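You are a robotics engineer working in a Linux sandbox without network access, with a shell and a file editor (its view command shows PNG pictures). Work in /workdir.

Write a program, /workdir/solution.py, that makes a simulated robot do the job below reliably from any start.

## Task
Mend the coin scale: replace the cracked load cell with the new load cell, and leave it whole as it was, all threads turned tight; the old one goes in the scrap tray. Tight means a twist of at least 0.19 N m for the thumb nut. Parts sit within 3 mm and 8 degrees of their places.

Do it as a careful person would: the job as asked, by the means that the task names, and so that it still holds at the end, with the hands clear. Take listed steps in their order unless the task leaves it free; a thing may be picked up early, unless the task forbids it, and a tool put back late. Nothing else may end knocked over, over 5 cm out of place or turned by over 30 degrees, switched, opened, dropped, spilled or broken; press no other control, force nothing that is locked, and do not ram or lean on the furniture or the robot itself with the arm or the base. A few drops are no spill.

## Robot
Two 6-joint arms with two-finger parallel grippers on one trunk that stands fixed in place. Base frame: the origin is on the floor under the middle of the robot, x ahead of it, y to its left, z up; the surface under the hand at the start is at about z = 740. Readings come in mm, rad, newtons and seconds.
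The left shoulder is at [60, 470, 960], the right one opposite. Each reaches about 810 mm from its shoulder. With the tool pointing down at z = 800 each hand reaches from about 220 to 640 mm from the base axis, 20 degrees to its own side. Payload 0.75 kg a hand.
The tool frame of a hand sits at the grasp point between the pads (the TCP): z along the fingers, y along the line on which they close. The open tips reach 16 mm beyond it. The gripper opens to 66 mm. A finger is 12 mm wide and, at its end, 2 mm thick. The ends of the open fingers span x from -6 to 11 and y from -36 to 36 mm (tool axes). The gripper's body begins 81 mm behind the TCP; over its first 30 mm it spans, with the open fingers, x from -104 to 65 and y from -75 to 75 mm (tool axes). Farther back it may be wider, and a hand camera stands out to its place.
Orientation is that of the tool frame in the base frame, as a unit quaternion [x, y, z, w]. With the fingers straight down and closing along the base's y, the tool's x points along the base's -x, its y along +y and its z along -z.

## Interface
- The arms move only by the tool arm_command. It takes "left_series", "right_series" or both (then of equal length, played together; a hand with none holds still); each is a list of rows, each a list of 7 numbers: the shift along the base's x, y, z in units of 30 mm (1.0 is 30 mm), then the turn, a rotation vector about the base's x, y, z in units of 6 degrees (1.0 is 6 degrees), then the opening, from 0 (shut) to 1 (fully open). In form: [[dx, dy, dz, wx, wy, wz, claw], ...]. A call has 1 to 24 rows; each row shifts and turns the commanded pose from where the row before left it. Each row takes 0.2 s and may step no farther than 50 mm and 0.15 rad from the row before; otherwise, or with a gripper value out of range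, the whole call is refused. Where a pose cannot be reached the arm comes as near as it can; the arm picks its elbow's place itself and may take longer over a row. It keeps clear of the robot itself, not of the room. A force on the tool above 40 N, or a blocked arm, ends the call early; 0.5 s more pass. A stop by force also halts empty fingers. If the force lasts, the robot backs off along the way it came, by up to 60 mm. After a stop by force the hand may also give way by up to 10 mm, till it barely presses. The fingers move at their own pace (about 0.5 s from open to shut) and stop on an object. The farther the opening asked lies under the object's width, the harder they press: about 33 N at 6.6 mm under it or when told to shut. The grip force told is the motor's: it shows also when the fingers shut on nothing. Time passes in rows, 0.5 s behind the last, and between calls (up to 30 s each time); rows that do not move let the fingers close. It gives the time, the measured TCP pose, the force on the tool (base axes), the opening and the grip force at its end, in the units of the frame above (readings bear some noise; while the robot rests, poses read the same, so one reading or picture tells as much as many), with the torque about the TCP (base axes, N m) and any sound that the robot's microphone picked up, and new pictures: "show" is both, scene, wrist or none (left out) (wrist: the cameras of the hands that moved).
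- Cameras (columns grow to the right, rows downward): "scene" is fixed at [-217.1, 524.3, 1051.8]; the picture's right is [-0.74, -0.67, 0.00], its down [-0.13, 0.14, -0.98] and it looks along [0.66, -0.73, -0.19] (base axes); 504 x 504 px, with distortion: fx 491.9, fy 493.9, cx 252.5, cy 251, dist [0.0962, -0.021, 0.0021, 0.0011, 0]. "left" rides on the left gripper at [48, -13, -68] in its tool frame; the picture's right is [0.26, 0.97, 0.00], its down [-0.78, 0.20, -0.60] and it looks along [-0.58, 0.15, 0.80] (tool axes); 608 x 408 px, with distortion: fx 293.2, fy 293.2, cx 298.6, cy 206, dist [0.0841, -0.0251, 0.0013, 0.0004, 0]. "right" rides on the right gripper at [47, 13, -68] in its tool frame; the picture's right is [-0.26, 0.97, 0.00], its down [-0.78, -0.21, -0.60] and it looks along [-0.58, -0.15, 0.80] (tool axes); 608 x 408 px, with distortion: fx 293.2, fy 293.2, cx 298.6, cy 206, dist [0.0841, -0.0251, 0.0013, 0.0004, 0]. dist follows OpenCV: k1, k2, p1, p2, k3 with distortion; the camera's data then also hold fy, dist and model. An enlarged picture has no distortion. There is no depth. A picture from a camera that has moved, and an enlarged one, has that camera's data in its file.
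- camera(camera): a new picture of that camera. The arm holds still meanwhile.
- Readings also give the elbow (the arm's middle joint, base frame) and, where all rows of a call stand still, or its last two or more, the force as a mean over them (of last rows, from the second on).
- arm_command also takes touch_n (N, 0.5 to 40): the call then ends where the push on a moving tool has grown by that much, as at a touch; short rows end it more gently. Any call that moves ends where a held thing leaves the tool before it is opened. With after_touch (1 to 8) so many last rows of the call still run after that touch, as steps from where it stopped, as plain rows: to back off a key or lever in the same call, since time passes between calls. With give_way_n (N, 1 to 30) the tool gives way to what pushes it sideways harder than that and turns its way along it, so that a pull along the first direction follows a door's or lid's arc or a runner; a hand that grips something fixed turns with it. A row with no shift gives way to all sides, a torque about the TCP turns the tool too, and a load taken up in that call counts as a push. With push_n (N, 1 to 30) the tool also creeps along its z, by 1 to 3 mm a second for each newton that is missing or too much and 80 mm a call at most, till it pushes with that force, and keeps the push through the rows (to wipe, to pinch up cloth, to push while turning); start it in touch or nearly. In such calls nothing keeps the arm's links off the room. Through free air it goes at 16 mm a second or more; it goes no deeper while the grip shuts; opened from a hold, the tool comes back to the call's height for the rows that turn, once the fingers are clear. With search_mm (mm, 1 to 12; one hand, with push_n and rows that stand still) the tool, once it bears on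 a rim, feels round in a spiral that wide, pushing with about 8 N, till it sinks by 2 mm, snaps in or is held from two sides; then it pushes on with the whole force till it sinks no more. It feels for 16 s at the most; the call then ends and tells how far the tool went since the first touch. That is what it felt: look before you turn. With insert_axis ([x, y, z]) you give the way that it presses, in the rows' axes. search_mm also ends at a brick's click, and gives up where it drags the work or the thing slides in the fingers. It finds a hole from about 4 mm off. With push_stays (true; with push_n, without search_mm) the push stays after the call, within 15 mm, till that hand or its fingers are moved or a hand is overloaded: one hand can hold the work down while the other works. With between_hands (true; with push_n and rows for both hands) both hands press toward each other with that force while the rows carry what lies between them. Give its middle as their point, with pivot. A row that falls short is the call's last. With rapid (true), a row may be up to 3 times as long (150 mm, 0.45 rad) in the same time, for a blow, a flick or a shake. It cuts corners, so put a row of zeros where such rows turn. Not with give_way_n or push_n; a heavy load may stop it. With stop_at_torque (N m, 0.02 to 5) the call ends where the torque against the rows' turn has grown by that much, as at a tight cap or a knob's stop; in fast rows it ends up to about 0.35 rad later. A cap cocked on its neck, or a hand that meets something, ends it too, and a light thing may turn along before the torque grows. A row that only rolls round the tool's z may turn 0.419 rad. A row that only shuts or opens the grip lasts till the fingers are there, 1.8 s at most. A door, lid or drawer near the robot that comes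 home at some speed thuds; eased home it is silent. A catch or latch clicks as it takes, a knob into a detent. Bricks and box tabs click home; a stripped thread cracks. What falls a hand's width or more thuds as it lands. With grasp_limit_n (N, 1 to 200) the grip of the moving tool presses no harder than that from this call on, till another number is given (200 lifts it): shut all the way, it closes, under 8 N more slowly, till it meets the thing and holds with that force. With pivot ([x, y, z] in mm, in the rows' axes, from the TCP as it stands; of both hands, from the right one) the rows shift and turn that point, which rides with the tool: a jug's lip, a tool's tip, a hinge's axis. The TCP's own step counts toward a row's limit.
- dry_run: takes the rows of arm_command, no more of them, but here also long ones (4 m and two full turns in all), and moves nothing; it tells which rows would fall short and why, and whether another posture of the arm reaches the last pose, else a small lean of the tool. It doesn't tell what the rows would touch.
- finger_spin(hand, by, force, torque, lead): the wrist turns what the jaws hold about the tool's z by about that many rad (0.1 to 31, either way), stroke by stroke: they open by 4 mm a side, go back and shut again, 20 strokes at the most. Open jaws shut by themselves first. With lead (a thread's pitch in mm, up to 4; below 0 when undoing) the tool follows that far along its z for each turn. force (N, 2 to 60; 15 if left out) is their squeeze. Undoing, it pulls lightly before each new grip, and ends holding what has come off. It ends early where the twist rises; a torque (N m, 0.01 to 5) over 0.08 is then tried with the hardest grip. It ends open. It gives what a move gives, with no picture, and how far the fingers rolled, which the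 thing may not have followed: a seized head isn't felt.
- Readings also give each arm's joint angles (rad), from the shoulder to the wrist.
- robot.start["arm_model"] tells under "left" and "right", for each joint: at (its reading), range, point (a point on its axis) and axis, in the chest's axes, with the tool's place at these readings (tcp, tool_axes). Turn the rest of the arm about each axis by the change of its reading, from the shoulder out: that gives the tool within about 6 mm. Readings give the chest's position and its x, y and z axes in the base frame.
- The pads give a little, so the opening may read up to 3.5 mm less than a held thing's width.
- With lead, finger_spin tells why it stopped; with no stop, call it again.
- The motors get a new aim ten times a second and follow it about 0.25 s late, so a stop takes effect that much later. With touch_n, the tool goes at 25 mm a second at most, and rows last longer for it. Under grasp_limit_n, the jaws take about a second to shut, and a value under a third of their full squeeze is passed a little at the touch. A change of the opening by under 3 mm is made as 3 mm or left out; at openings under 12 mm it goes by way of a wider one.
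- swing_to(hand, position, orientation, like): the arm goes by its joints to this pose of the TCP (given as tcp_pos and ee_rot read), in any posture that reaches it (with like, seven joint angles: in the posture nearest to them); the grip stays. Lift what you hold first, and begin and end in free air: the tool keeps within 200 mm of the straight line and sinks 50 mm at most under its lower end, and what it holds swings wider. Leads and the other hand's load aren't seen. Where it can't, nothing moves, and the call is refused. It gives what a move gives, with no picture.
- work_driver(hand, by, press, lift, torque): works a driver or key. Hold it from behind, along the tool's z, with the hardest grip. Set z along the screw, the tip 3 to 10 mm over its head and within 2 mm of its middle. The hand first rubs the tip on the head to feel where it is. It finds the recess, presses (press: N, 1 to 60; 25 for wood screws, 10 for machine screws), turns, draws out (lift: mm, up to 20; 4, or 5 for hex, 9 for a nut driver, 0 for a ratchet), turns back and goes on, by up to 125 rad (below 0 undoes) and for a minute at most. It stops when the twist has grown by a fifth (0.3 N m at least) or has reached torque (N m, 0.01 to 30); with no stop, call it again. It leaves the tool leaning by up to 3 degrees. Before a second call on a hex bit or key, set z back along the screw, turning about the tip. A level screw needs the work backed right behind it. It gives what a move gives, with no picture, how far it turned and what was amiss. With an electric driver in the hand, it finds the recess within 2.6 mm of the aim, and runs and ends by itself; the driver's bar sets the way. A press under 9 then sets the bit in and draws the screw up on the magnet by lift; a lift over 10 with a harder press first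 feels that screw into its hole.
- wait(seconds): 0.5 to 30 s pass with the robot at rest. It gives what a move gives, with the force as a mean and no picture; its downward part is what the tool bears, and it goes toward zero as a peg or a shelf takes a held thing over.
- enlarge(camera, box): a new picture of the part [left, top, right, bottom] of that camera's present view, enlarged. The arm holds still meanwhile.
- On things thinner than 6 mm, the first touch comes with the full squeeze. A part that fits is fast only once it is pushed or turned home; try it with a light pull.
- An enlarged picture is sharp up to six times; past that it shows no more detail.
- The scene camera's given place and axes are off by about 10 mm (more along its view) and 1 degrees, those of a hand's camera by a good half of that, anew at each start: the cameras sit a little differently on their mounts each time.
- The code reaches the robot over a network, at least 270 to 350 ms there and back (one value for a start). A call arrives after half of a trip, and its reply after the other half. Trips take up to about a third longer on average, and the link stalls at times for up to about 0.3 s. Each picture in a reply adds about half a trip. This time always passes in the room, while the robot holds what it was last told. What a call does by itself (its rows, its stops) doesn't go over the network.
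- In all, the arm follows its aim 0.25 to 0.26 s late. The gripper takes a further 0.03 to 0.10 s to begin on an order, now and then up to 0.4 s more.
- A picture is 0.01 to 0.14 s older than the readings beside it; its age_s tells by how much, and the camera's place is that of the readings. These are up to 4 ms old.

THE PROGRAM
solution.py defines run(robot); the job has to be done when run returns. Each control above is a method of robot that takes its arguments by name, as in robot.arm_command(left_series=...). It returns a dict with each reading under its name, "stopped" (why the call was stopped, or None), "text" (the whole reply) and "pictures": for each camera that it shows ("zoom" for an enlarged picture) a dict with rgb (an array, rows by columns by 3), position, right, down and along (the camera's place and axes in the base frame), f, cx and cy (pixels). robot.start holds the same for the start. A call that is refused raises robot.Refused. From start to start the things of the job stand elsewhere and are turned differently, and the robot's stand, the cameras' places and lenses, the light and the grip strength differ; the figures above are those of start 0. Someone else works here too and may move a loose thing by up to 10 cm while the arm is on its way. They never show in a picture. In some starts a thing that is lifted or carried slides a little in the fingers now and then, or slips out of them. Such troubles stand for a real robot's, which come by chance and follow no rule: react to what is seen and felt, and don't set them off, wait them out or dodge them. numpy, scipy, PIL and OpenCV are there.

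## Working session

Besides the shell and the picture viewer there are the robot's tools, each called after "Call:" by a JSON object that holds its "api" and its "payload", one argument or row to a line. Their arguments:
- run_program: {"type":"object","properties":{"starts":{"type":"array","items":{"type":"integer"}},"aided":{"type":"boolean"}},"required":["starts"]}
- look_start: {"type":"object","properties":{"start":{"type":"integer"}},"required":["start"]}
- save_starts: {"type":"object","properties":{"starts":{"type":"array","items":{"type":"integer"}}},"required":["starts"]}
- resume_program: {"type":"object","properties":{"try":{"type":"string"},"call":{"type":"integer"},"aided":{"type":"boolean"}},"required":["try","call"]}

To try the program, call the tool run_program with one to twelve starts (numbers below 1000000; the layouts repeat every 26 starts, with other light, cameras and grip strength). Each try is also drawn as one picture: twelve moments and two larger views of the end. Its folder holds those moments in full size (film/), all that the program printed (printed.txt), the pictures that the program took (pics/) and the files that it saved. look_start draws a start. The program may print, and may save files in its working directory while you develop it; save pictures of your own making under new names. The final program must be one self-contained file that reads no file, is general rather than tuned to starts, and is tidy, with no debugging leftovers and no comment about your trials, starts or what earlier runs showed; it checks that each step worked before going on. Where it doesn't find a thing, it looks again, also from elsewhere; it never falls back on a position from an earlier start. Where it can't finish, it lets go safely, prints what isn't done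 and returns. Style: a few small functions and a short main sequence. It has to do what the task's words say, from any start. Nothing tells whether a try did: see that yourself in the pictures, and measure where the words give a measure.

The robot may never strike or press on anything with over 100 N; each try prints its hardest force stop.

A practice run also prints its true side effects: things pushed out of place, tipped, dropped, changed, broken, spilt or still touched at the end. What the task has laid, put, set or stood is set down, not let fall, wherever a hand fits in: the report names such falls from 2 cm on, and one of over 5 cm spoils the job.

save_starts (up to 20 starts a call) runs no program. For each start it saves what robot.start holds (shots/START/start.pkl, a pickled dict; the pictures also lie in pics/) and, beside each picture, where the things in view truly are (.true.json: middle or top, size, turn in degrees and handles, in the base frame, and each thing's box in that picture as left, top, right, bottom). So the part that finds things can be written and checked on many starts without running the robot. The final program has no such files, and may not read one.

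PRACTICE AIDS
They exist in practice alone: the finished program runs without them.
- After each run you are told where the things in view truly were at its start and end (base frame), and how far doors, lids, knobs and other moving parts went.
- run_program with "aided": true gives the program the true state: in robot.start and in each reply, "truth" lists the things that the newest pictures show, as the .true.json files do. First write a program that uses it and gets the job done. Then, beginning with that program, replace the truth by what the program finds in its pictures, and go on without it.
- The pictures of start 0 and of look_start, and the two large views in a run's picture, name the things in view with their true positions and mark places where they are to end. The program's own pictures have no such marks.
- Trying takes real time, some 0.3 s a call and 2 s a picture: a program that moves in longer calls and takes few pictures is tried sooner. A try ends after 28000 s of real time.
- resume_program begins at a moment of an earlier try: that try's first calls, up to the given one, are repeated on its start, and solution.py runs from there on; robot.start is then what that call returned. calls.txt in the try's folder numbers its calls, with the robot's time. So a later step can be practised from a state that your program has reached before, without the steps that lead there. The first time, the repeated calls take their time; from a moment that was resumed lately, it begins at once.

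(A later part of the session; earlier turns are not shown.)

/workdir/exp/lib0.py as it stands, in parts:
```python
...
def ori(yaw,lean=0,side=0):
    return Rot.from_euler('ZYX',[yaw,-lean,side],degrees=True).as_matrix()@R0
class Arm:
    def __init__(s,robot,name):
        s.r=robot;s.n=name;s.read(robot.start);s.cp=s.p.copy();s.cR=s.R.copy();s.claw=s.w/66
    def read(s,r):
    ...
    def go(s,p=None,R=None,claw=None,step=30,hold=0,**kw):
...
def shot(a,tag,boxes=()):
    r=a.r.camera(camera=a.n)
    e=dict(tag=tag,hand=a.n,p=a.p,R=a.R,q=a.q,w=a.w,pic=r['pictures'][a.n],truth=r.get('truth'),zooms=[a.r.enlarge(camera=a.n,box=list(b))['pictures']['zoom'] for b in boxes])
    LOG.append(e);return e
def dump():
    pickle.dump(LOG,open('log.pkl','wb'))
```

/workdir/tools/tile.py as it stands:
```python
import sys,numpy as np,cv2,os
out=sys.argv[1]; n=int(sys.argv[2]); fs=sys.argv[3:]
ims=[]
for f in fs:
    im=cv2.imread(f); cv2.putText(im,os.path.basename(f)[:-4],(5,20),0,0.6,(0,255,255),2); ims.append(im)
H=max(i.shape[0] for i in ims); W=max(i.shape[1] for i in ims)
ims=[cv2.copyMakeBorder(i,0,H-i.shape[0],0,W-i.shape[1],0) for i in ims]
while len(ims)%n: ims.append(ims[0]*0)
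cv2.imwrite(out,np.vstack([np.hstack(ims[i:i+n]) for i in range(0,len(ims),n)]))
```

Call:
{"api": "run_program", "payload": {
  "starts": [13]
}}

```text
start 13: the program ran to its end; ended at 190 s after 173 calls; force stops 0; side effects: none; picture: runs/006_start13/film.png
truly, at the start (base frame, mm): new load cell middle [433.0, 312.0, 765.0], turned -21.0 degrees; clamp plate middle [458.0, 152.0, 803.0], turned -90.0 degrees; scoop carrier middle [458.0, 55.0, 809.0], turned -90.0 degrees; coin scoop middle [458.0, 55.0, 825.0], turned -90.0 degrees; thumb nut middle [430.0, 152.0, 814.0], turned -90.0 degrees; thumb nut middle [486.0, 152.0, 814.0], turned -90.0 degrees; cracked load cell middle [458.0, 107.0, 793.0], turned -90.0 degrees; scrap top [343.0, -170.0, 753.0], turned -90.0 degrees; scrap tray middle [343.0, -170.0, 764.0], turned -90.0 degrees; repair job board middle [413.0, 80.0, 747.0], turned -90.0 degrees; coin scale base middle [458.0, 80.0, 783.0], turned -90.0 degrees; leaflet middle [709.0, 136.0, 873.0], turned -97.0 degrees
truly, at the end (base frame, mm): new load cell middle [433.0, 312.0, 765.0], turned -21.0 degrees; clamp plate middle [458.0, 152.0, 803.0], turned -90.0 degrees; scoop carrier middle [458.0, 55.0, 809.0], turned -90.0 degrees; coin scoop middle [458.0, 55.0, 825.0], turned -90.0 degrees; thumb nut middle [430.0, 152.0, 814.0], turned -90.0 degrees; thumb nut middle [486.0, 152.0, 814.0], turned -90.0 degrees; cracked load cell middle [458.0, 107.0, 793.0], turned -90.0 degrees; scrap top [343.0, -170.0, 753.0], turned -90.0 degrees; coin scale base middle [458.0, 80.0, 783.0], turned -90.0 degrees; repair job board middle [413.0, 80.0, 747.0], turned -90.0 degrees; scrap tray middle [343.0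, -170.0, 764.0], turned -90.0 degrees; leaflet middle [709.0, 136.0, 873.0], turned -97.0 degrees
-0.7  1.3 -0.1] M [ 0.06 -0.03 -0.05] w 65.9 stop None
   Q qc [ 755.21  423.97 1414.1     0.06 1304.34  -48.93] dq [ -5.47  -2.07  13.42  10.6   -6.51 -15.01] rd [-0.74  0.09 -1.52 -0.67  1.18 -1.06] tau [-0.17  0.11  0.44 -0.17  0.3  -0.05]
left t 175.4 cmd [400. 150. 930.] err [-0.8  2.4 -2.8] rot [-0.03  0.51 -0.21] F [0.3 0.3 0.4] M [ 0.04  0.02 -0.04] w 65.9 stop None
   Q qc [ 755.21  423.97 1414.1     0.06 1304.34  -42.93] dq [ -5.37  -0.73  10.9    6.72  -4.02 -10.91] rd [-0.84 -1.24  1.    0.22 -1.32 -2.16] tau [-0.16 -0.14 -0.08 -0.11  0.04 -0.04]
left t 176.5 cmd [400. 150. 930.] err [-1.   2.1 -2.7] rot [-0.14  0.56 -0.56] F [-1.2  1.9  0.2] M [ 0.01 -0.04 -0.07] w 65.9 stop None
   Q qc [ 755.21  423.97 1414.1     0.06 1304.34  -36.93] dq [ -5.41  -1.08  11.13   8.67  -4.58 -17.48] rd [-0.8  -0.89  0.77  0.26 -0.76  0.41] tau [-0.19 -0.04  0.53 -0.16  0.41 -0.07]
left t 177.5 cmd [400. 150. 930.] err [-1.   2.1 -2.7] rot [-0.14  0.56 -0.18] F [-0.7  1.1 -0.2] M [ 0.06 -0.03 -0.04] w 65.9 stop None
   Q qc [ 755.21  423.97 1414.1     0.06 1304.34  -30.93] dq [ -5.43  -1.12  11.18   8.72  -4.64 -10.9 ] rd [-0.78 -0.86  0.72  0.21 -0.69 -0.17] tau [-0.11  0.15  0.43 -0.14  0.27 -0.04]
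left t 180.5 cmd [400. 150. 930.] err [-0.9  2.  -2.6] rot [-0.19  0.45 -0.18] F [-0.2  0.3 -0.3] M [ 0.08 -0.03 -0.04] w 65.9 stop None
   Q qc [ 755.21  423.97 1414.1     0.06 1304.34  -30.93] dq [ -5.12  -1.99  12.24   8.01  -6.7  -10.41] rd [-1.09  0.02 -0.34  0.93  1.37  1.34] tau [ 0.    0.18  0.22 -0.1   0.1  -0.04]
left t 183.5 cmd [400. 150. 930.] err [-0.8  1.9 -2.6] rot [-0.19  0.45 -0.18] F [-0.6  0.7  0.6] M [ 0.05 -0.03 -0.06] w 65.9 stop None
   Q qc [ 755.21  423.97 1414.1     0.06 1304.34  -30.93] dq [ -5.11  -1.52  11.48   8.01  -6.41 -10.4 ] rd [-1.1  -0.45 -1.58  0.93  1.08  1.33] tau [ 0.01 -0.24  0.1  -0.09  0.2  -0.06]
left t 186.6 cmd [400. 150. 930.] err [-0.5  1.8 -2.6] rot [-0.19  0.45 -0.03] F [-0.4  0.3  0.3] M [ 0.03  0.01 -0.03] w 65.9 stop None
   Q qc [ 755.21  423.97 1414.1     0.06 1304.34  -30.93] dq [-5.39 -0.57  9.94  8.01 -5.84 -8.06] rd [-0.82 -1.41 -0.04  1.93  0.5  -1.01] tau [ 0.06 -0.1   0.08 -0.01  0.13 -0.03]
left t 189.6 cmd [400. 150. 930.] err [-0.5  1.7 -2.6] rot [-0.29  0.49 -0.03] F [0.  1.4 0.1] M [ 0.03 -0.02 -0.06] w 65.9 stop None
   Q qc [ 755.21  423.97 1414.1     0.06 1304.34  -30.93] dq [-6.04 -0.8  10.33  9.95 -6.68 -9.24] rd [-0.17 -1.17 -0.43 -0.02  1.35  0.17] tau [-0.42 -0.01  0.25 -0.25  0.2  -0.06]
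```

```bash
cd /workdir; python3 -c "
import pickle,numpy as np
np.set_printoptions(suppress=True,precision=1,linewidth=250)
r=pickle.load(open('runs/006_start13/rec.pkl','rb'))
print('first',(r[0]['qm']-r[0]['qc'])*1000)
for j in range(6):
    s=r[1+28*j:29+28*j]
    q0=r[0]['qc'][j]
    print('joint',j)
    print(' cmd',np.array([(x['qc'][j]-q0)*1000 for x in s]).round().astype(int))
    print(' dq ',np.array([(x['qm'][j]-x['qc'][j])*1000 for x in s]))
    print(' rd ',np.array([(x['q'][j]-x['qc'][j])*1000 for x in s]).round().astype(int))
    print(' tau',np.array([x['tau'][j] for x in s]))
for j in range(6): print('all',j,np.array([(x['qm'][j]-x['qc'][j])*1000 for x in r[::6]]))
"
```

```text
first [ -8.2 -12.2  24.5   8.   -8.8  -2. ]
joint 0
 cmd [  2   4   6   8  10  12  14  16  14  12  10   8   6   4   2   0  -2  -4  -6  -8 -10 -12 -10  -8  -6  -4  -2   0]
 dq  [-10.4 -11.8 -11.3 -11.4 -12.3 -13.4 -11.3 -10.8  -8.7  -6.5  -5.6  -3.6  -1.3  -0.4  -1.9  -0.2   0.6   0.6   2.3   1.3   2.6  -0.6  -2.6  -4.1  -6.3  -8.1 -10.  -10.6]
 rd  [-10 -12 -12 -11 -11 -13 -12 -12 -10  -8  -6  -4  -2   0  -1  -1   1   1   3   2   2   1  -1  -3  -5  -7  -9 -11]
 tau [-0.2 -0.1 -0.3 -0.4  0.2  0.2 -0.2 -0.5  0.8 -0.2  0.4 -0.4 -0.3  0.4  0.4  0.2  0.2 -0.   0.1 -0.1 -0.1  0.   0.2  0.1  0.2 -0.1 -0.3  0. ]
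joint 1
 cmd [  2   4   6   8  10  12  14  16  14  12  10   8   6   4   2   0  -2  -4  -6  -8 -10 -12 -10  -8  -6  -4  -2   0]
 dq  [ -5.5  -7.5  -9.2 -10.   -7.9  -9.4 -11.1 -12.3 -10.2  -8.4  -5.8  -3.7  -1.9   0.1   2.4   4.4   7.8   8.5  11.4  13.3  15.3  14.   11.9   9.7   6.8   4.8   2.9   0.9]
 rd  [ -5  -7  -9 -11  -8 -10 -10 -12 -10  -8  -6  -4  -2   1   2   4   6   8  10  12  14  14  12   8   6   4   2   0]
 tau [ 0.4  0.3 -0.7 -0.3  0.  -0.1 -0.6 -0.7 -0.2 -0.2  0.2 -0.4  0.5  0.3 -0.5 -0.1  0.9  0.4  0.2  0.2  0.7  0.1  0.8 -0.   0.1  0.7 -0.1  0.2]
joint 2
 cmd [  2   4   6   8  10  12  14  16  14  12  10   8   6   4   2   0  -2  -4  -6  -8 -10 -12 -10  -8  -6  -4  -2   0]
 dq  [12.2  9.1  6.9  6.7  8.5  7.2  6.3  9.6 12.5 14.5 16.6 13.7 13.7 17.2 18.1 11.3 15.2 17.4 17.7 19.2 19.4 17.5 14.4 10.1  8.4 10.2  9.6  7.6]
 rd  [12 10  8  7 11  9  7 10 12 16 16 14 16 17 19 14 16 18 20 22 20 17 13 11  9 11  9  7]
 tau [-1.3  0.3 -1.3 -1.1 -1.2  0.5 -1.5 -1.5 -0.4  0.2  1.1  1.2  0.2  1.7  1.5  1.5 -0.2  0.2  0.2  0.9  1.5  1.6  0.7  0.  -0.9 -1.1 -0.1 -1.1]
joint 3
 cmd [  6  12  18  24  30  36  42  48  42  36  30  24  18  12   6   0  -6 -12 -18 -24 -30 -36 -30 -24 -18 -12  -6   0]
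 dq  [ 3.2  5.2  9.7  3.7  6.2  0.3  3.5  8.7 14.7 13.6 12.3 11.7 13.1 14.5 13.9 15.3 12.8 11.5 13.6 16.2 14.9 13.8  7.1  1.1  6.3  9.6  3.6  8. ]
 rd  [ 3  5  8  4  7  1  3  8 14 13 14 13 13 14 13 14 13 12 15 17 16 13  7  3  6 10  4  9]
 tau [ 0.  -0.  -0.1 -0.1  0.1 -0.1 -0.2 -0.1 -0.  -0.  -0.   0.2  0.1  0.   0.2  0.1 -0.   0.1 -0.1  0.1  0.   0.2 -0.1 -0.3 -0.1 -0.1  0.   0.2]
joint 4
 cmd [  6  12  18  24  30  36  42  48  42  36  30  24  18  12   6   0  -6 -12 -18 -24 -30 -36 -30 -24 -18 -12  -6   0]
 dq  [ -7.5 -12.   -8.4 -12.7 -15.7  -9.9  -6.7  -6.2   1.4   0.3  -4.2  -4.6   0.8   3.2  -3.2  -6.4  -0.2  -3.7  -7.5   0.2  -2.1  -6.2 -11.6 -10.7 -13.8  -4.2 -10.2 -11.1]
 rd  [ -6 -10  -8 -10 -13  -8  -7  -6   1   0  -2  -5   1   0  -3  -5  -1  -2  -7   1  -2  -4 -10 -13 -15  -2  -8 -11]
 tau [ 0.2  0.   0.2 -0.6 -0.4  0.1  0.3 -0.1  0.6  0.6 -0.  -0.2  0.7  0.4 -0.1 -0.1  0.3  0.  -0.5  0.6  0.4  0.1 -0.5 -0.5 -0.4  0.2 -0.5 -0.6]
joint 5
 cmd [  6  12  18  24  30  36  42  48  42  36  30  24  18  12   6   0  -6 -12 -18 -24 -30 -36 -30 -24 -18 -12  -6   0]
 dq  [-10.3 -11.6 -14.8 -18.7 -18.2  -9.8 -15.7 -19.1 -13.1  -7.8  -7.9  -1.7  -0.6   6.3  -5.7  -1.5  -2.1  -1.6  -1.7  -2.2  -1.8  -0.6  -6.4 -12.3 -15.  -10.9 -17.5 -10.9]
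 rd  [-10 -12 -15 -19 -20 -12 -16 -20 -14  -8  -8  -2  -1   5  -5  -2  -1  -1  -2  -1  -2  -1  -7 -13 -16 -13 -17 -11]
 tau [-0.1 -0.1 -0.1 -0.  -0.1 -0.1 -0.  -0.1 -0.1 -0.   0.1  0.   0.1  0.1  0.1  0.   0.1  0.   0.   0.   0.   0.   0.  -0.  -0.  -0.  -0.1 -0. ]
all 0 [ -8.2 -13.4  -3.6   0.6  -4.1 -10.2  -8.9  -7.5  -6.8  -6.6  -6.8  -6.5  -6.1  -4.9  -5.8  -5.8  -5.5  -5.1  -5.   -5.8  -5.8  -5.4  -4.7  -5.9  -5.   -5.5  -5.4  -6.2  -5.4]
all 1 [-12.2  -5.6  -4.2  -3.9  -4.2  -7.5 -12.3   0.1  13.3   4.8  -0.   -0.2   1.2  -1.7  -1.1  -0.9  -1.2  -1.9  -1.4  -1.5   0.4   1.3  -1.3  -2.   -0.8  -2.7  -1.9  -1.4  -1.1]
all 2 [24.5 14.3 12.6 11.6 12.4 12.5 10.7 11.8 10.8 12.9  6.7 14.5 11.3 17.5  7.6 12.3 13.8 13.8 12.8 13.2 10.   7.9 11.5 13.3 12.  14.8 13.8 12.7 11.2]
all 3 [ 8.  11.7 10.5  6.6  7.3  8.   8.7  7.7  6.8  7.5  9.5  9.2 10.4  6.6  8.5  0.3 11.7 11.5  1.1  9.   9.   9.4  8.  13.7  6.8  9.3  6.8 11.3  8.7]
all 4 [ -8.8 -12.9 -10.1  -7.8  -6.5  -5.5  -9.   -1.6 -10.1  -5.8  -7.3  -8.3   2.9  -4.1  -7.5  -9.4  -6.2  -7.5  -7.5 -12.   -6.2   3.2   0.2  -4.2  -5.2 -11.3  -5.8  -4.5  -4.6]
all 5 [ -2.   -5.1  -7.9  -5.7  -6.4  -4.7  -5.5  -5.7  -2.9  -4.7  -5.5  -5.2  -3.1  -2.7  -4.2  -5.5  -5.   -7.3  -6.3  -6.9  -6.7  -6.5  -3.   -6.5 -18.7  -7.8  -1.5  -0.6 -10.9]
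```

```bash
cd /workdir; python3 - <<'E'
import json
sz={}
for s in range(40):
    for c in ['scene','left','right']:
        for t in json.load(open(f'shots/{s}/pics/000_{c}.true.json'))['things']:
            sz.setdefault(t['name'],set()).add(tuple(t['size']))
for k,v in sz.items(): print(k,v if len(v)<5 else len(v))
for s in range(0,40,5): print(json.load(open(f'shots/{s}/pics/000_left.json'))['dist'],json.load(open(f'shots/{s}/pics/000_right.json'))['dist'],json.load(open(f'shots/{s}/pics/000_left.json'))['cx'])
import pickle,numpy as np
from scipy.spatial.transform import Rotation as Rot
np.set_printoptions(suppress=True,precision=3,linewidth=250)
for s in range(0,40,7):
    d=pickle.load(open(f'shots/{s}/start.pkl','rb'))
    for h in ['left','right']:
        p=d['pictures'][h];R=Rot.from_quat(d[h+'_ee_rot']).as_matrix()
        print(s,h,R.T@(p['position']-d[h+'_tcp_pos']),R.T@p['right'],R.T@p['along'])
E
python3 tools/tile.py tmp/a.png 2 $(ls runs/005_start13/pics/*zoom.png | sed -n '2p;3p;5p;6p')
```

```text
Traceback (most recent call last):
  File "<stdin>", line 6, in <module>
KeyError: 'size'
```

View /workdir/tmp/a.png

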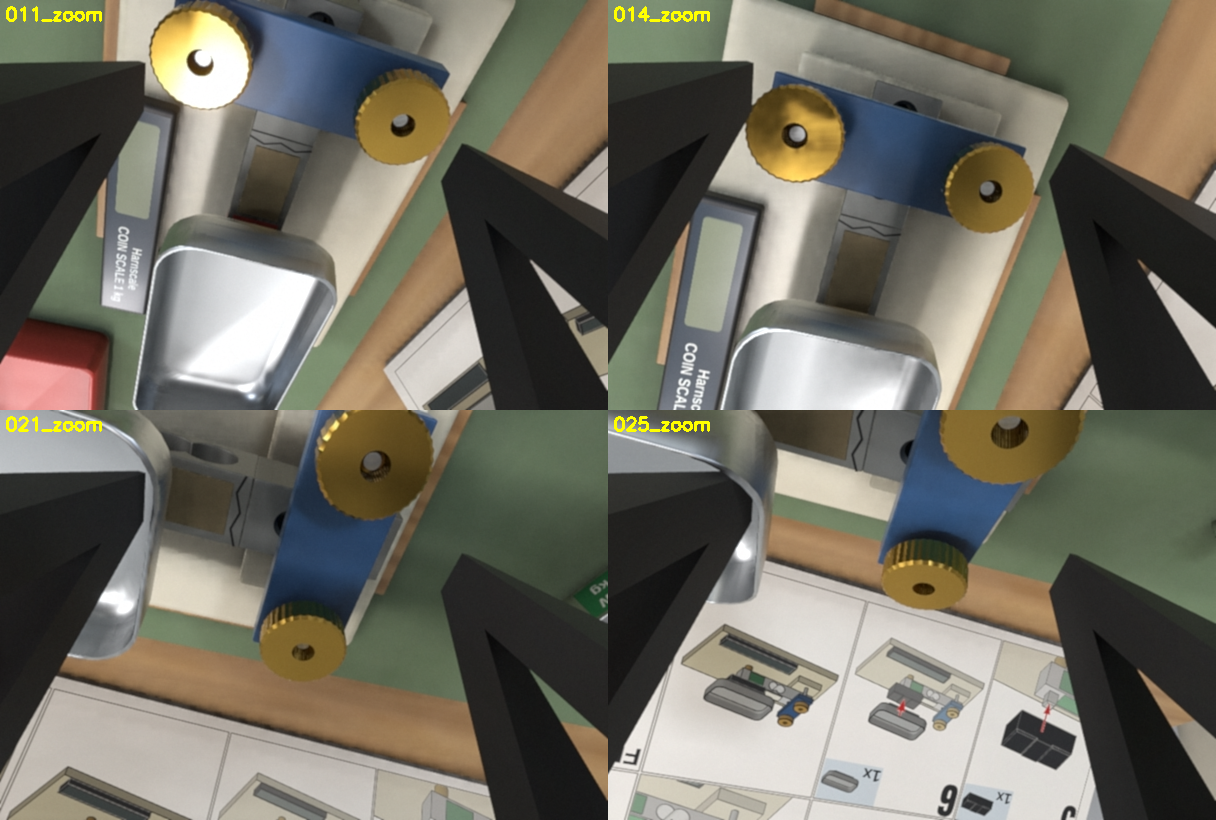

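```bash
cd /workdir; python3 - <<'E'
import json
sz={}
for s in range(40):
    for c in ['scene','left','right']:
        for t in json.load(open(f'shots/{s}/pics/000_{c}.true.json'))['things']:
            sz.setdefault(t['name'],set()).add(tuple(t.get('size',[])))
for k,v in sz.items(): print(k,v if len(v)<5 else len(v))
for s in range(0,40,8): print(json.load(open(f'shots/{s}/pics/000_left.json'))['dist'],json.load(open(f'shots/{s}/pics/000_right.json'))['dist'],json.load(open(f'shots/{s}/pics/000_left.json'))['cx'])
import pickle,numpy as np
from scipy.spatial.transform import Rotation as Rot
np.set_printoptions(suppress=True,precision=3,linewidth=250)
for s in range(0,40,13):
    d=pickle.load(open(f'shots/{s}/start.pkl','rb'))
    for h in ['left','right']:
        p=d['pictures'][h];R=Rot.from_quat(d[h+'_ee_rot']).as_matrix()
        print(s,h,R.T@(p['position']-d[h+'_tcp_pos']),R.T@p['right'],R.T@p['along'])
import cv2
for h in ['left','right']:
    ims=[pickle.load(open(f'shots/{s}/start.pkl','rb'))['pictures'][h]['rgb'] for s in range(40)]
    m=np.mean([(i.max(2)<75) for i in ims],0)
    cv2.imwrite(f'tmp/f_{h}.png',(m*255).astype(np.uint8))
E
python3 tools/tile.py tmp/a.png 2 tmp/f_left.png tmp/f_right.png
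```

```text
new load cell {(130.0, 22.0, 33.0)}
clamp plate {(28.0, 78.0, 9.0)}
scoop carrier {(60.0, 30.0, 20.0)}
coin scoop {(104.0, 57.0, 27.0)}
thumb nut {(26.0, 26.0, 13.0)}
cracked load cell {(130.0, 22.0, 33.0)}
scrap {(184.0, 94.0)}
scrap tray {(190.0, 100.0, 30.0)}
repair job board {(740.0, 290.0, 15.0)}
coin scale base {(216.0, 136.0, 68.0)}
leaflet {(420.0, 193.0, 265.0)}
duster {()}
[0.0841, -0.0251, 0.0013, 0.0004, 0] [0.0841, -0.0251, 0.0013, 0.0004, 0] 298.6
[0.0841, -0.0251, 0.0013, 0.0004, 0] [0.0841, -0.0251, 0.0013, 0.0004, 0] 298.6
[0.0841, -0.0251, 0.0013, 0.0004, 0] [0.0841, -0.0251, 0.0013, 0.0004, 0] 298.6
[0.0841, -0.0251, 0.0013, 0.0004, 0] [0.0841, -0.0251, 0.0013, 0.0004, 0] 298.6
[0.0841, -0.0251, 0.0013, 0.0004, 0] [0.0841, -0.0251, 0.0013, 0.0004, 0] 298.6
0 left [ 47.784 -13.077 -67.477] [0.254 0.967 0.001] [-0.576  0.151  0.803]
0 right [ 47.948  12.524 -66.437] [-0.258  0.966  0.002] [-0.575 -0.155  0.803]
13 left [ 47.75  -11.86  -67.056] [0.256 0.967 0.001] [-0.576  0.152  0.803]
13 right [ 46.953  12.847 -66.594] [-0.255  0.967  0.   ] [-0.575 -0.152  0.804]
26 left [ 48.158 -12.738 -67.493] [0.257 0.966 0.002] [-0.576  0.152  0.803]
26 right [ 47.825  12.647 -67.025] [-0.257  0.966  0.001] [-0.576 -0.154  0.802]
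39 left [ 46.798 -12.313 -67.594] [ 0.256  0.967 -0.002] [-0.577  0.154  0.802]
39 right [ 47.224  12.874 -66.878] [-0.257  0.966 -0.001] [-0.576 -0.152  0.803]
```

View /workdir/tmp/a.png

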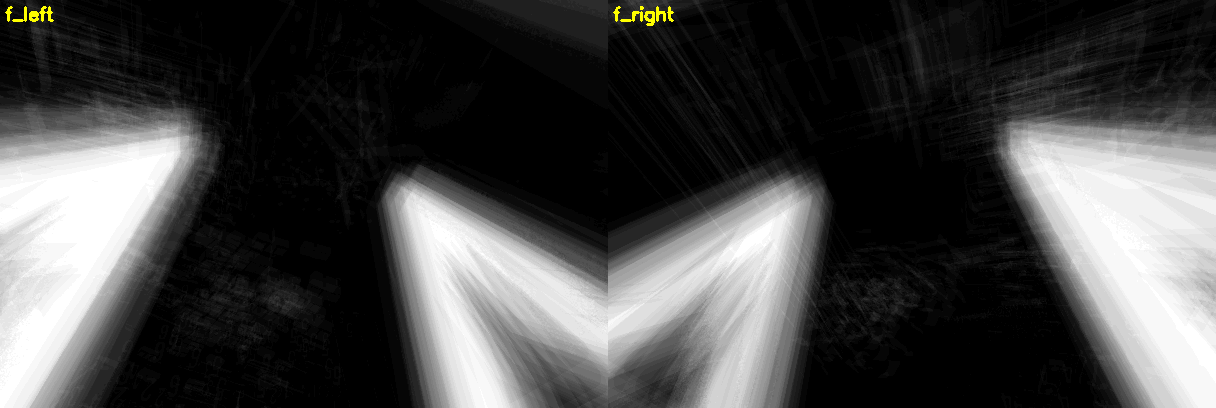

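```bash
cd /workdir; cat > exp/e3.py <<'E'
def run(robot):
    L=Arm(robot,'left');Rr=Arm(robot,'right')
    Z=[(152,100,456,304)]
    # the fingers in the hand's own camera, over the green board
    L.go([330,300,900],ori(-90,-25),hold=2)
    for c in (1,0.85,0.7,0.55,0.4,0.3,0.2,0.1,0):
        L.go(claw=c,hold=4);shot(L,'claw',Z)
    # the left fingers in the right camera
    L.go([350,60,960],ori(0),claw=0.4,hold=3)
    Rr.go([350,-100,950],ori(90,0));Rr.go([350,-30,965],ori(90,55),hold=2)
    for yaw in (0,-45,-90,-135,-180,45,90):
        L.go(None,ori(yaw/2));L.go(None,ori(yaw),hold=2);e=shot(Rr,'other',Z);e['other']=(L.p,L.R,L.w)
    Rr.go([300,-150,1000],ori(45,0))
    L.go([350,100,960],ori(0),claw=1)
    Q=[(152,20,456,224),(152,170,456,374)]
    for p,R in [([458,110,900],ori(-90,-30)),([458,70,900],ori(-90,-30)),([440,110,900],ori(0,-30)),([440,50,900],ori(0,-30)),([430,120,880],ori(0,25)),([430,55,890],ori(0,25)),([458,180,870],ori(-90,25)),([440,170,890],ori(-45,15)),([458,110,920],ori(-135,0)),([458,110,920],ori(-180,0)),([433,312,860],ori(-21,-30)),([433,312,860],ori(-111,-30)),([433,312,840],ori(-111,15)),([433,312,840],ori(-21,10))]:
        L.go(p,R,hold=2);shot(L,'v',Q)
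    dump()
E
cat exp/lib0.py exp/e3.py > solution.py
```

```text
(no output)
```

Call:
{"api": "run_program", "payload": {
  "starts": [39]
}}

```text
start 39: the program crashed; ended at 1 s after 1 calls; force stops 0; side effects: none; picture: runs/007_start39/film.png
truly, at the start (base frame, mm): new load cell middle [433.0, 312.0, 765.0], turned -21.0 degrees; clamp plate middle [458.0, 152.0, 803.0], turned -90.0 degrees; coin scoop middle [458.0, 55.0, 825.0], turned -90.0 degrees; thumb nut middle [430.0, 152.0, 814.0], turned -90.0 degrees; thumb nut middle [486.0, 152.0, 814.0], turned -90.0 degrees; cracked load cell middle [458.0, 107.0, 793.0], turned -90.0 degrees; scrap top [343.0, -170.0, 753.0], turned -90.0 degrees; scrap tray middle [343.0, -170.0, 764.0], turned -90.0 degrees; repair job board middle [413.0, 80.0, 747.0], turned -90.0 degrees; coin scale base middle [458.0, 80.0, 783.0], turned -90.0 degrees; leaflet middle [709.0, 136.0, 873.0], turned -97.0 degrees
truly, at the end (base frame, mm): new load cell middle [433.0, 312.0, 765.0], turned -21.0 degrees; clamp plate middle [458.0, 152.0, 803.0], turned -90.0 degrees; coin scoop middle [458.0, 55.0, 825.0], turned -90.0 degrees; thumb nut middle [430.0, 152.0, 814.0], turned -90.0 degrees; thumb nut middle [486.0, 152.0, 814.0], turned -90.0 degrees; cracked load cell middle [458.0, 107.0, 793.0], turned -90.0 degrees; scrap top [343.0, -170.0, 753.0], turned -90.0 degrees; scrap tray middle [343.0, -170.0, 764.0], turned -90.0 degrees; repair job board middle [413.0, 80.0, 747.0], turned -90.0 degrees; coin scale base middle [458.0, 80.0, 783.0], turned -90.0 degrees; leaflet middle [709.0, 136.0, 873.0], turned -97.0 degrees
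Traceback (most recent call last):
  File "solution.py", line 34, in run
    L.go([330,300,900],ori(-90,-25),hold=2)
    ~~~~^^^^^^^^^^^^^^^^^^^^^^^^^^^^^^^^^^^
  File "solution.py", line 19, in go
    r=s.r.arm_command(**{s.n+'_series':[[float(x) for x in q] for q in rows[i:i+24]]},**kw)
Refused: 1.0015151515151515 is not a number from 0 to 1
```

```bash
cd /workdir; sed -i 's#s.claw=s.w/66#s.claw=min(1,s.w/66)#' exp/lib0.py; cat exp/lib0.py exp/e3.py > solution.py
```

```text
(no output)
```

Call:
{"api": "run_program", "payload": {
  "starts": [39],
  "aided": true
}}

```text
start 39: the program ran to its end; ended at 131 s after 117 calls; force stops 0; side effects: none; picture: runs/008_start39/film.png
truly, at the start (base frame, mm): new load cell middle [433.0, 312.0, 765.0], turned -21.0 degrees; clamp plate middle [458.0, 152.0, 803.0], turned -90.0 degrees; coin scoop middle [458.0, 55.0, 825.0], turned -90.0 degrees; thumb nut middle [430.0, 152.0, 814.0], turned -90.0 degrees; thumb nut middle [486.0, 152.0, 814.0], turned -90.0 degrees; cracked load cell middle [458.0, 107.0, 793.0], turned -90.0 degrees; scrap top [343.0, -170.0, 753.0], turned -90.0 degrees; scrap tray middle [343.0, -170.0, 764.0], turned -90.0 degrees; repair job board middle [413.0, 80.0, 747.0], turned -90.0 degrees; coin scale base middle [458.0, 80.0, 783.0], turned -90.0 degrees; leaflet middle [709.0, 136.0, 873.0], turned -97.0 degrees
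truly, at the end (base frame, mm): new load cell middle [433.0, 312.0, 765.0], turned -21.0 degrees; clamp plate middle [458.0, 152.0, 803.0], turned -90.0 degrees; scoop carrier middle [458.0, 55.0, 809.0], turned -90.0 degrees; coin scoop middle [458.0, 55.0, 825.0], turned -90.0 degrees; thumb nut middle [430.0, 152.0, 814.0], turned -90.0 degrees; thumb nut middle [486.0, 152.0, 814.0], turned -90.0 degrees; cracked load cell middle [458.0, 107.0, 793.0], turned -90.0 degrees; scrap top [343.0, -170.0, 753.0], turned -90.0 degrees; repair job board middle [413.0, 80.0, 747.0], turned -90.0 degrees; coin scale base middle [458.0, 80.0, 783.0], turned -90.0 degrees; scrap tray middle [343.0, -170.0, 764.0], turned -90.0 degrees; leaflet middle [709.0, 136.0, 873.0], turned -97.0 degrees
-0.05] w 26.1 stop None
left t 76.7 cmd [350.  60. 960.] err [-2.9 -1.4 -1.9] rot [  2.92  -0.09 106.66] F [ 1.4 -1.7  0.8] M [ 0.08  0.03 -0.07] w 26.1 stop None
right t 80.6 cmd [ 300. -150. 1000.] err [ 0.  -2.1  4.1] rot [0.69 1.03 0.03] F [-2.8 -4.5 -2.8] M [0.03 0.03 0.01] w 66.1 stop None
left t 83.5 cmd [350. 100. 960.] err [ -3.  -12.5  -8.4] rot [  2.74  -3.03 131.39] F [ 4.5 -6.6  1. ] M [0.01 0.08 0.06] w 66.1 stop None
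left t 84.7 cmd [458. 110. 900.] err [-111.   -22.4   51.6] rot [ -13.43   40.12 -133.46] F [ 3.7 -3.6 -1.6] M [-0.02  0.03  0.05] w 66.1 stop None
left t 87.9 cmd [458.  70. 900.] err [-112.8  -20.5   58.4] rot [ -12.9    39.83 -133.98] F [-4.4  7.5 -1.8] M [-0.08  0.01 -0.04] w 66.1 stop None
left t 93.2 cmd [440. 110. 900.] err [-112.2  -24.7   51.7] rot [ -38.75   -9.78 -134.25] F [ 5.3 -6.7  0.6] M [ 0.04 -0.03 -0.08] w 66.1 stop None
left t 96.6 cmd [440.  50. 900.] err [-111.3  -21.6   58.7] rot [ -38.43  -10.72 -134.2 ] F [-4.5  7.  -2. ] M [-0.05 -0.05 -0.03] w 66.1 stop None
left t 101.0 cmd [430. 120. 880.] err [-109.6  -21.4   54. ] rot [  88.51  -10.19 -109.15] F [ 2.2 -5.6 -1.5] M [0.05 0.06 0.01] w 66.1 stop None
left t 104.7 cmd [430.  55. 890.] err [-110.   -18.6   57.9] rot [  88.52  -10.88 -108.74] F [-1.3  5.6  0. ] M [-0.06 -0.06 -0.04] w 66.1 stop None
left t 108.8 cmd [458. 180. 870.] err [-125.3  -79.4   63. ] rot [ 15.78 -77.62 -78.31] F [ 1.5 -4.8 -1.7] M [-0.01 -0.07  0.01] w 66.1 stop None
left t 111.7 cmd [440. 170. 890.] err [-106.1  -68.    43.1] rot [  40.37  -69.54 -122.02] F [ 2.8 -3.6 -1.7] M [ 0.01  0.11 -0.01] w 66.1 stop None
left t 114.4 cmd [458. 110. 920.] err [-127.5   -7.4   10.1] rot [-20.72 -48.43 -52.94] F [-1.  -2.1 -1.5] M [-0.02 -0.05  0.03] w 66.1 stop None
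left t 117.2 cmd [458. 110. 920.] err [-128.1   -6.4    9.2] rot [-36.29 -34.86 -11.62] F [-1.5 -1.8 -2.3] M [-0.03 -0.06  0.04] w 66.1 stop None
left t 120.1 cmd [433. 312. 860.] err [-102.2 -209.    70.4] rot [   0.51  -49.76 -172.64] F [ 1.9 -2.3 -2.3] M [ 0.    0.1  -0.01] w 66.1 stop None
left t 123.0 cmd [433. 312. 860.] err [-101.5 -209.1   71.7] rot [-24.84 -25.72 -87.21] F [ 1.2 -2.4 -1.3] M [-0.02 -0.05  0.05] w 66.1 stop None
left t 125.7 cmd [433. 312. 840.] err [-101.6 -209.4   92.2] rot [ -3.8  -67.29 -68.45] F [ 0.6 -3.3 -1.1] M [-0.03 -0.07  0.04] w 66.1 stop None
left t 128.6 cmd [433. 312. 840.] err [-101.4 -209.1   92.4] rot [  53.02  -64.63 -147.68] F [ 1.3 -2.  -2.2] M [-0.02 -0.01  0.05] w 66.1 stop None
```

```bash
cd /workdir; grep -n '^left t\|^right t' runs/008_start39/printed.txt | sed -n '10,30p' | cut -c1-130; python3 - <<'E'
import pickle,cv2,numpy as np
L=pickle.load(open('runs/008_start39/log.pkl','rb'))
o=[e for e in L if e['tag']=='other'];c=[e for e in L if e['tag']=='claw']
g=lambda im:((im[...,::-1]/255.)**0.6*255).astype(np.uint8)
ims=[g(e['pic']['rgb']) for e in o[:6]]+[g(c[i]['zooms'][0]['rgb']) for i in (2,5,7)]
cv2.imwrite('tmp/a.png',np.vstack([np.hstack(ims[i:i+3]) for i in (0,3,6)]))
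print([e['w'] for e in c])
E
```

```text
10:left t 31.4 cmd [330. 300. 900.] err [-1.2  2.3  2.1] rot [-0.76  0.98  0.47] F [0.  0.6 0.1] M [-0.05 -0.01 -0.02] w 0.0 stop 
11:left t 36.3 cmd [350.  60. 960.] err [10.3 19.  -9.7] rot [2.64 0.69 1.26] F [-7.8 19.5 -6.3] M [-0.87 -0.2  -0.28] w 26.1 stop
12:right t 39.6 cmd [ 350. -100.  950.] err [16.4 -7.7 -1.8] rot [-0.24  1.54 -4.62] F [13.6  8.4  2.3] M [-0.23  1.03 -1.18] w 66
13:right t 42.2 cmd [350. -30. 965.] err [-1.4  1.3  2.8] rot [-0.09  1.46  1.4 ] F [2.1 2.  1.2] M [-0.05  0.1   0.04] w 66.1 sto
14:left t 43.3 cmd [350.  60. 960.] err [-0.4  2.9 -4.4] rot [0.92 0.23 0.  ] F [-1.3  2.5 -0.4] M [ 0.05  0.04 -0.04] w 26.1 stop
15:left t 44.8 cmd [350.  60. 960.] err [-0.4  2.7 -4.3] rot [0.92 0.23 0.  ] F [-0.9  1.7 -0.4] M [ 0.02  0.05 -0.05] w 26.1 stop
16:left t 47.5 cmd [350.  60. 960.] err [ 0.5  1.5 -4.1] rot [0.58 0.   0.35] F [-0.7  1.5 -1.6] M [-0.03 -0.05  0.06] w 26.1 stop
17:left t 49.4 cmd [350.  60. 960.] err [-1.7  1.  -3.9] rot [ 0.37  0.59 -0.03] F [-1.6  1.4 -0.8] M [ 0.01 -0.06  0.05] w 26.1 s
18:left t 51.7 cmd [350.  60. 960.] err [-1.5  1.  -3.8] rot [ 0.37  0.59 -0.03] F [ 0.   1.  -0.5] M [-0.01 -0.07  0.06] w 26.1 s
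19:left t 54.1 cmd [350.  60. 960.] err [-2.2  1.  -2.3] rot [0.08 1.54 0.16] F [-3.   4.7  0.1] M [-0.02 -0.1   0.01] w 26.1 stop
20:left t 56.8 cmd [350.  60. 960.] err [-0.6 -0.3 -2.5] rot [-0.38  1.08 -0.48] F [ 1.4 -2.9  1.6] M [ 0.04  0.05 -0.06] w 26.1 s
21:left t 59.9 cmd [350.  60. 960.] err [-1.6  1.9 -1.3] rot [0.81 1.95 0.18] F [-1.9  2.  -0.2] M [0.02 0.08 0.06] w 26.1 stop No
22:left t 63.0 cmd [350.  60. 960.] err [-0.4  0.7 -6.9] rot [ 0.24  1.54 -0.49] F [ 3.5 -3.5  0. ] M [-0.02  0.04 -0.08] w 26.1 s
23:left t 66.7 cmd [350.  60. 960.] err [-0.1  2.8 -2.2] rot [1.6  1.95 0.46] F [-4.5  5.5 -1.5] M [ 0.01 -0.04  0.  ] w 26.1 stop
24:left t 70.1 cmd [350.  60. 960.] err [ 0.8  0.9 -2. ] rot [  2.17  -1.34 107.43] F [ 1.7 -1.9  1.3] M [0.   0.09 0.05] w 26.1 s
25:left t 72.0 cmd [350.  60. 960.] err [ 0.   1.5 -1.5] rot [  2.64  -1.5  106.85] F [-0.4  0.7  1. ] M [ 0.05  0.01 -0.05] w 26.
26:left t 74.2 cmd [350.  60. 960.] err [-0.1  1.4 -1.7] rot [  2.64  -1.5  106.85] F [ 0.4 -0.3  0.1] M [ 0.1   0.04 -0.05] w 26.
27:left t 76.7 cmd [350.  60. 960.] err [-2.9 -1.4 -1.9] rot [  2.92  -0.09 106.66] F [ 1.4 -1.7  0.8] M [ 0.08  0.03 -0.07] w 26.
28:right t 80.6 cmd [ 300. -150. 1000.] err [ 0.  -2.1  4.1] rot [0.69 1.03 0.03] F [-2.8 -4.5 -2.8] M [0.03 0.03 0.01] w 66.1 sto
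29:left t 83.5 cmd [350. 100. 960.] err [ -3.  -12.5  -8.4] rot [  2.74  -3.03 131.39] F [ 4.5 -6.6  1. ] M [0.01 0.08 0.06] w 66.
30:left t 84.7 cmd [458. 110. 900.] err [-111.   -22.4   51.6] rot [ -13.43   40.12 -133.46] F [ 3.7 -3.6 -1.6] M [-0.02  0.03  0.
[66.1, 56.0, 46.1, 36.0, 26.1, 20.0, 13.0, 6.1, 0.0]
```

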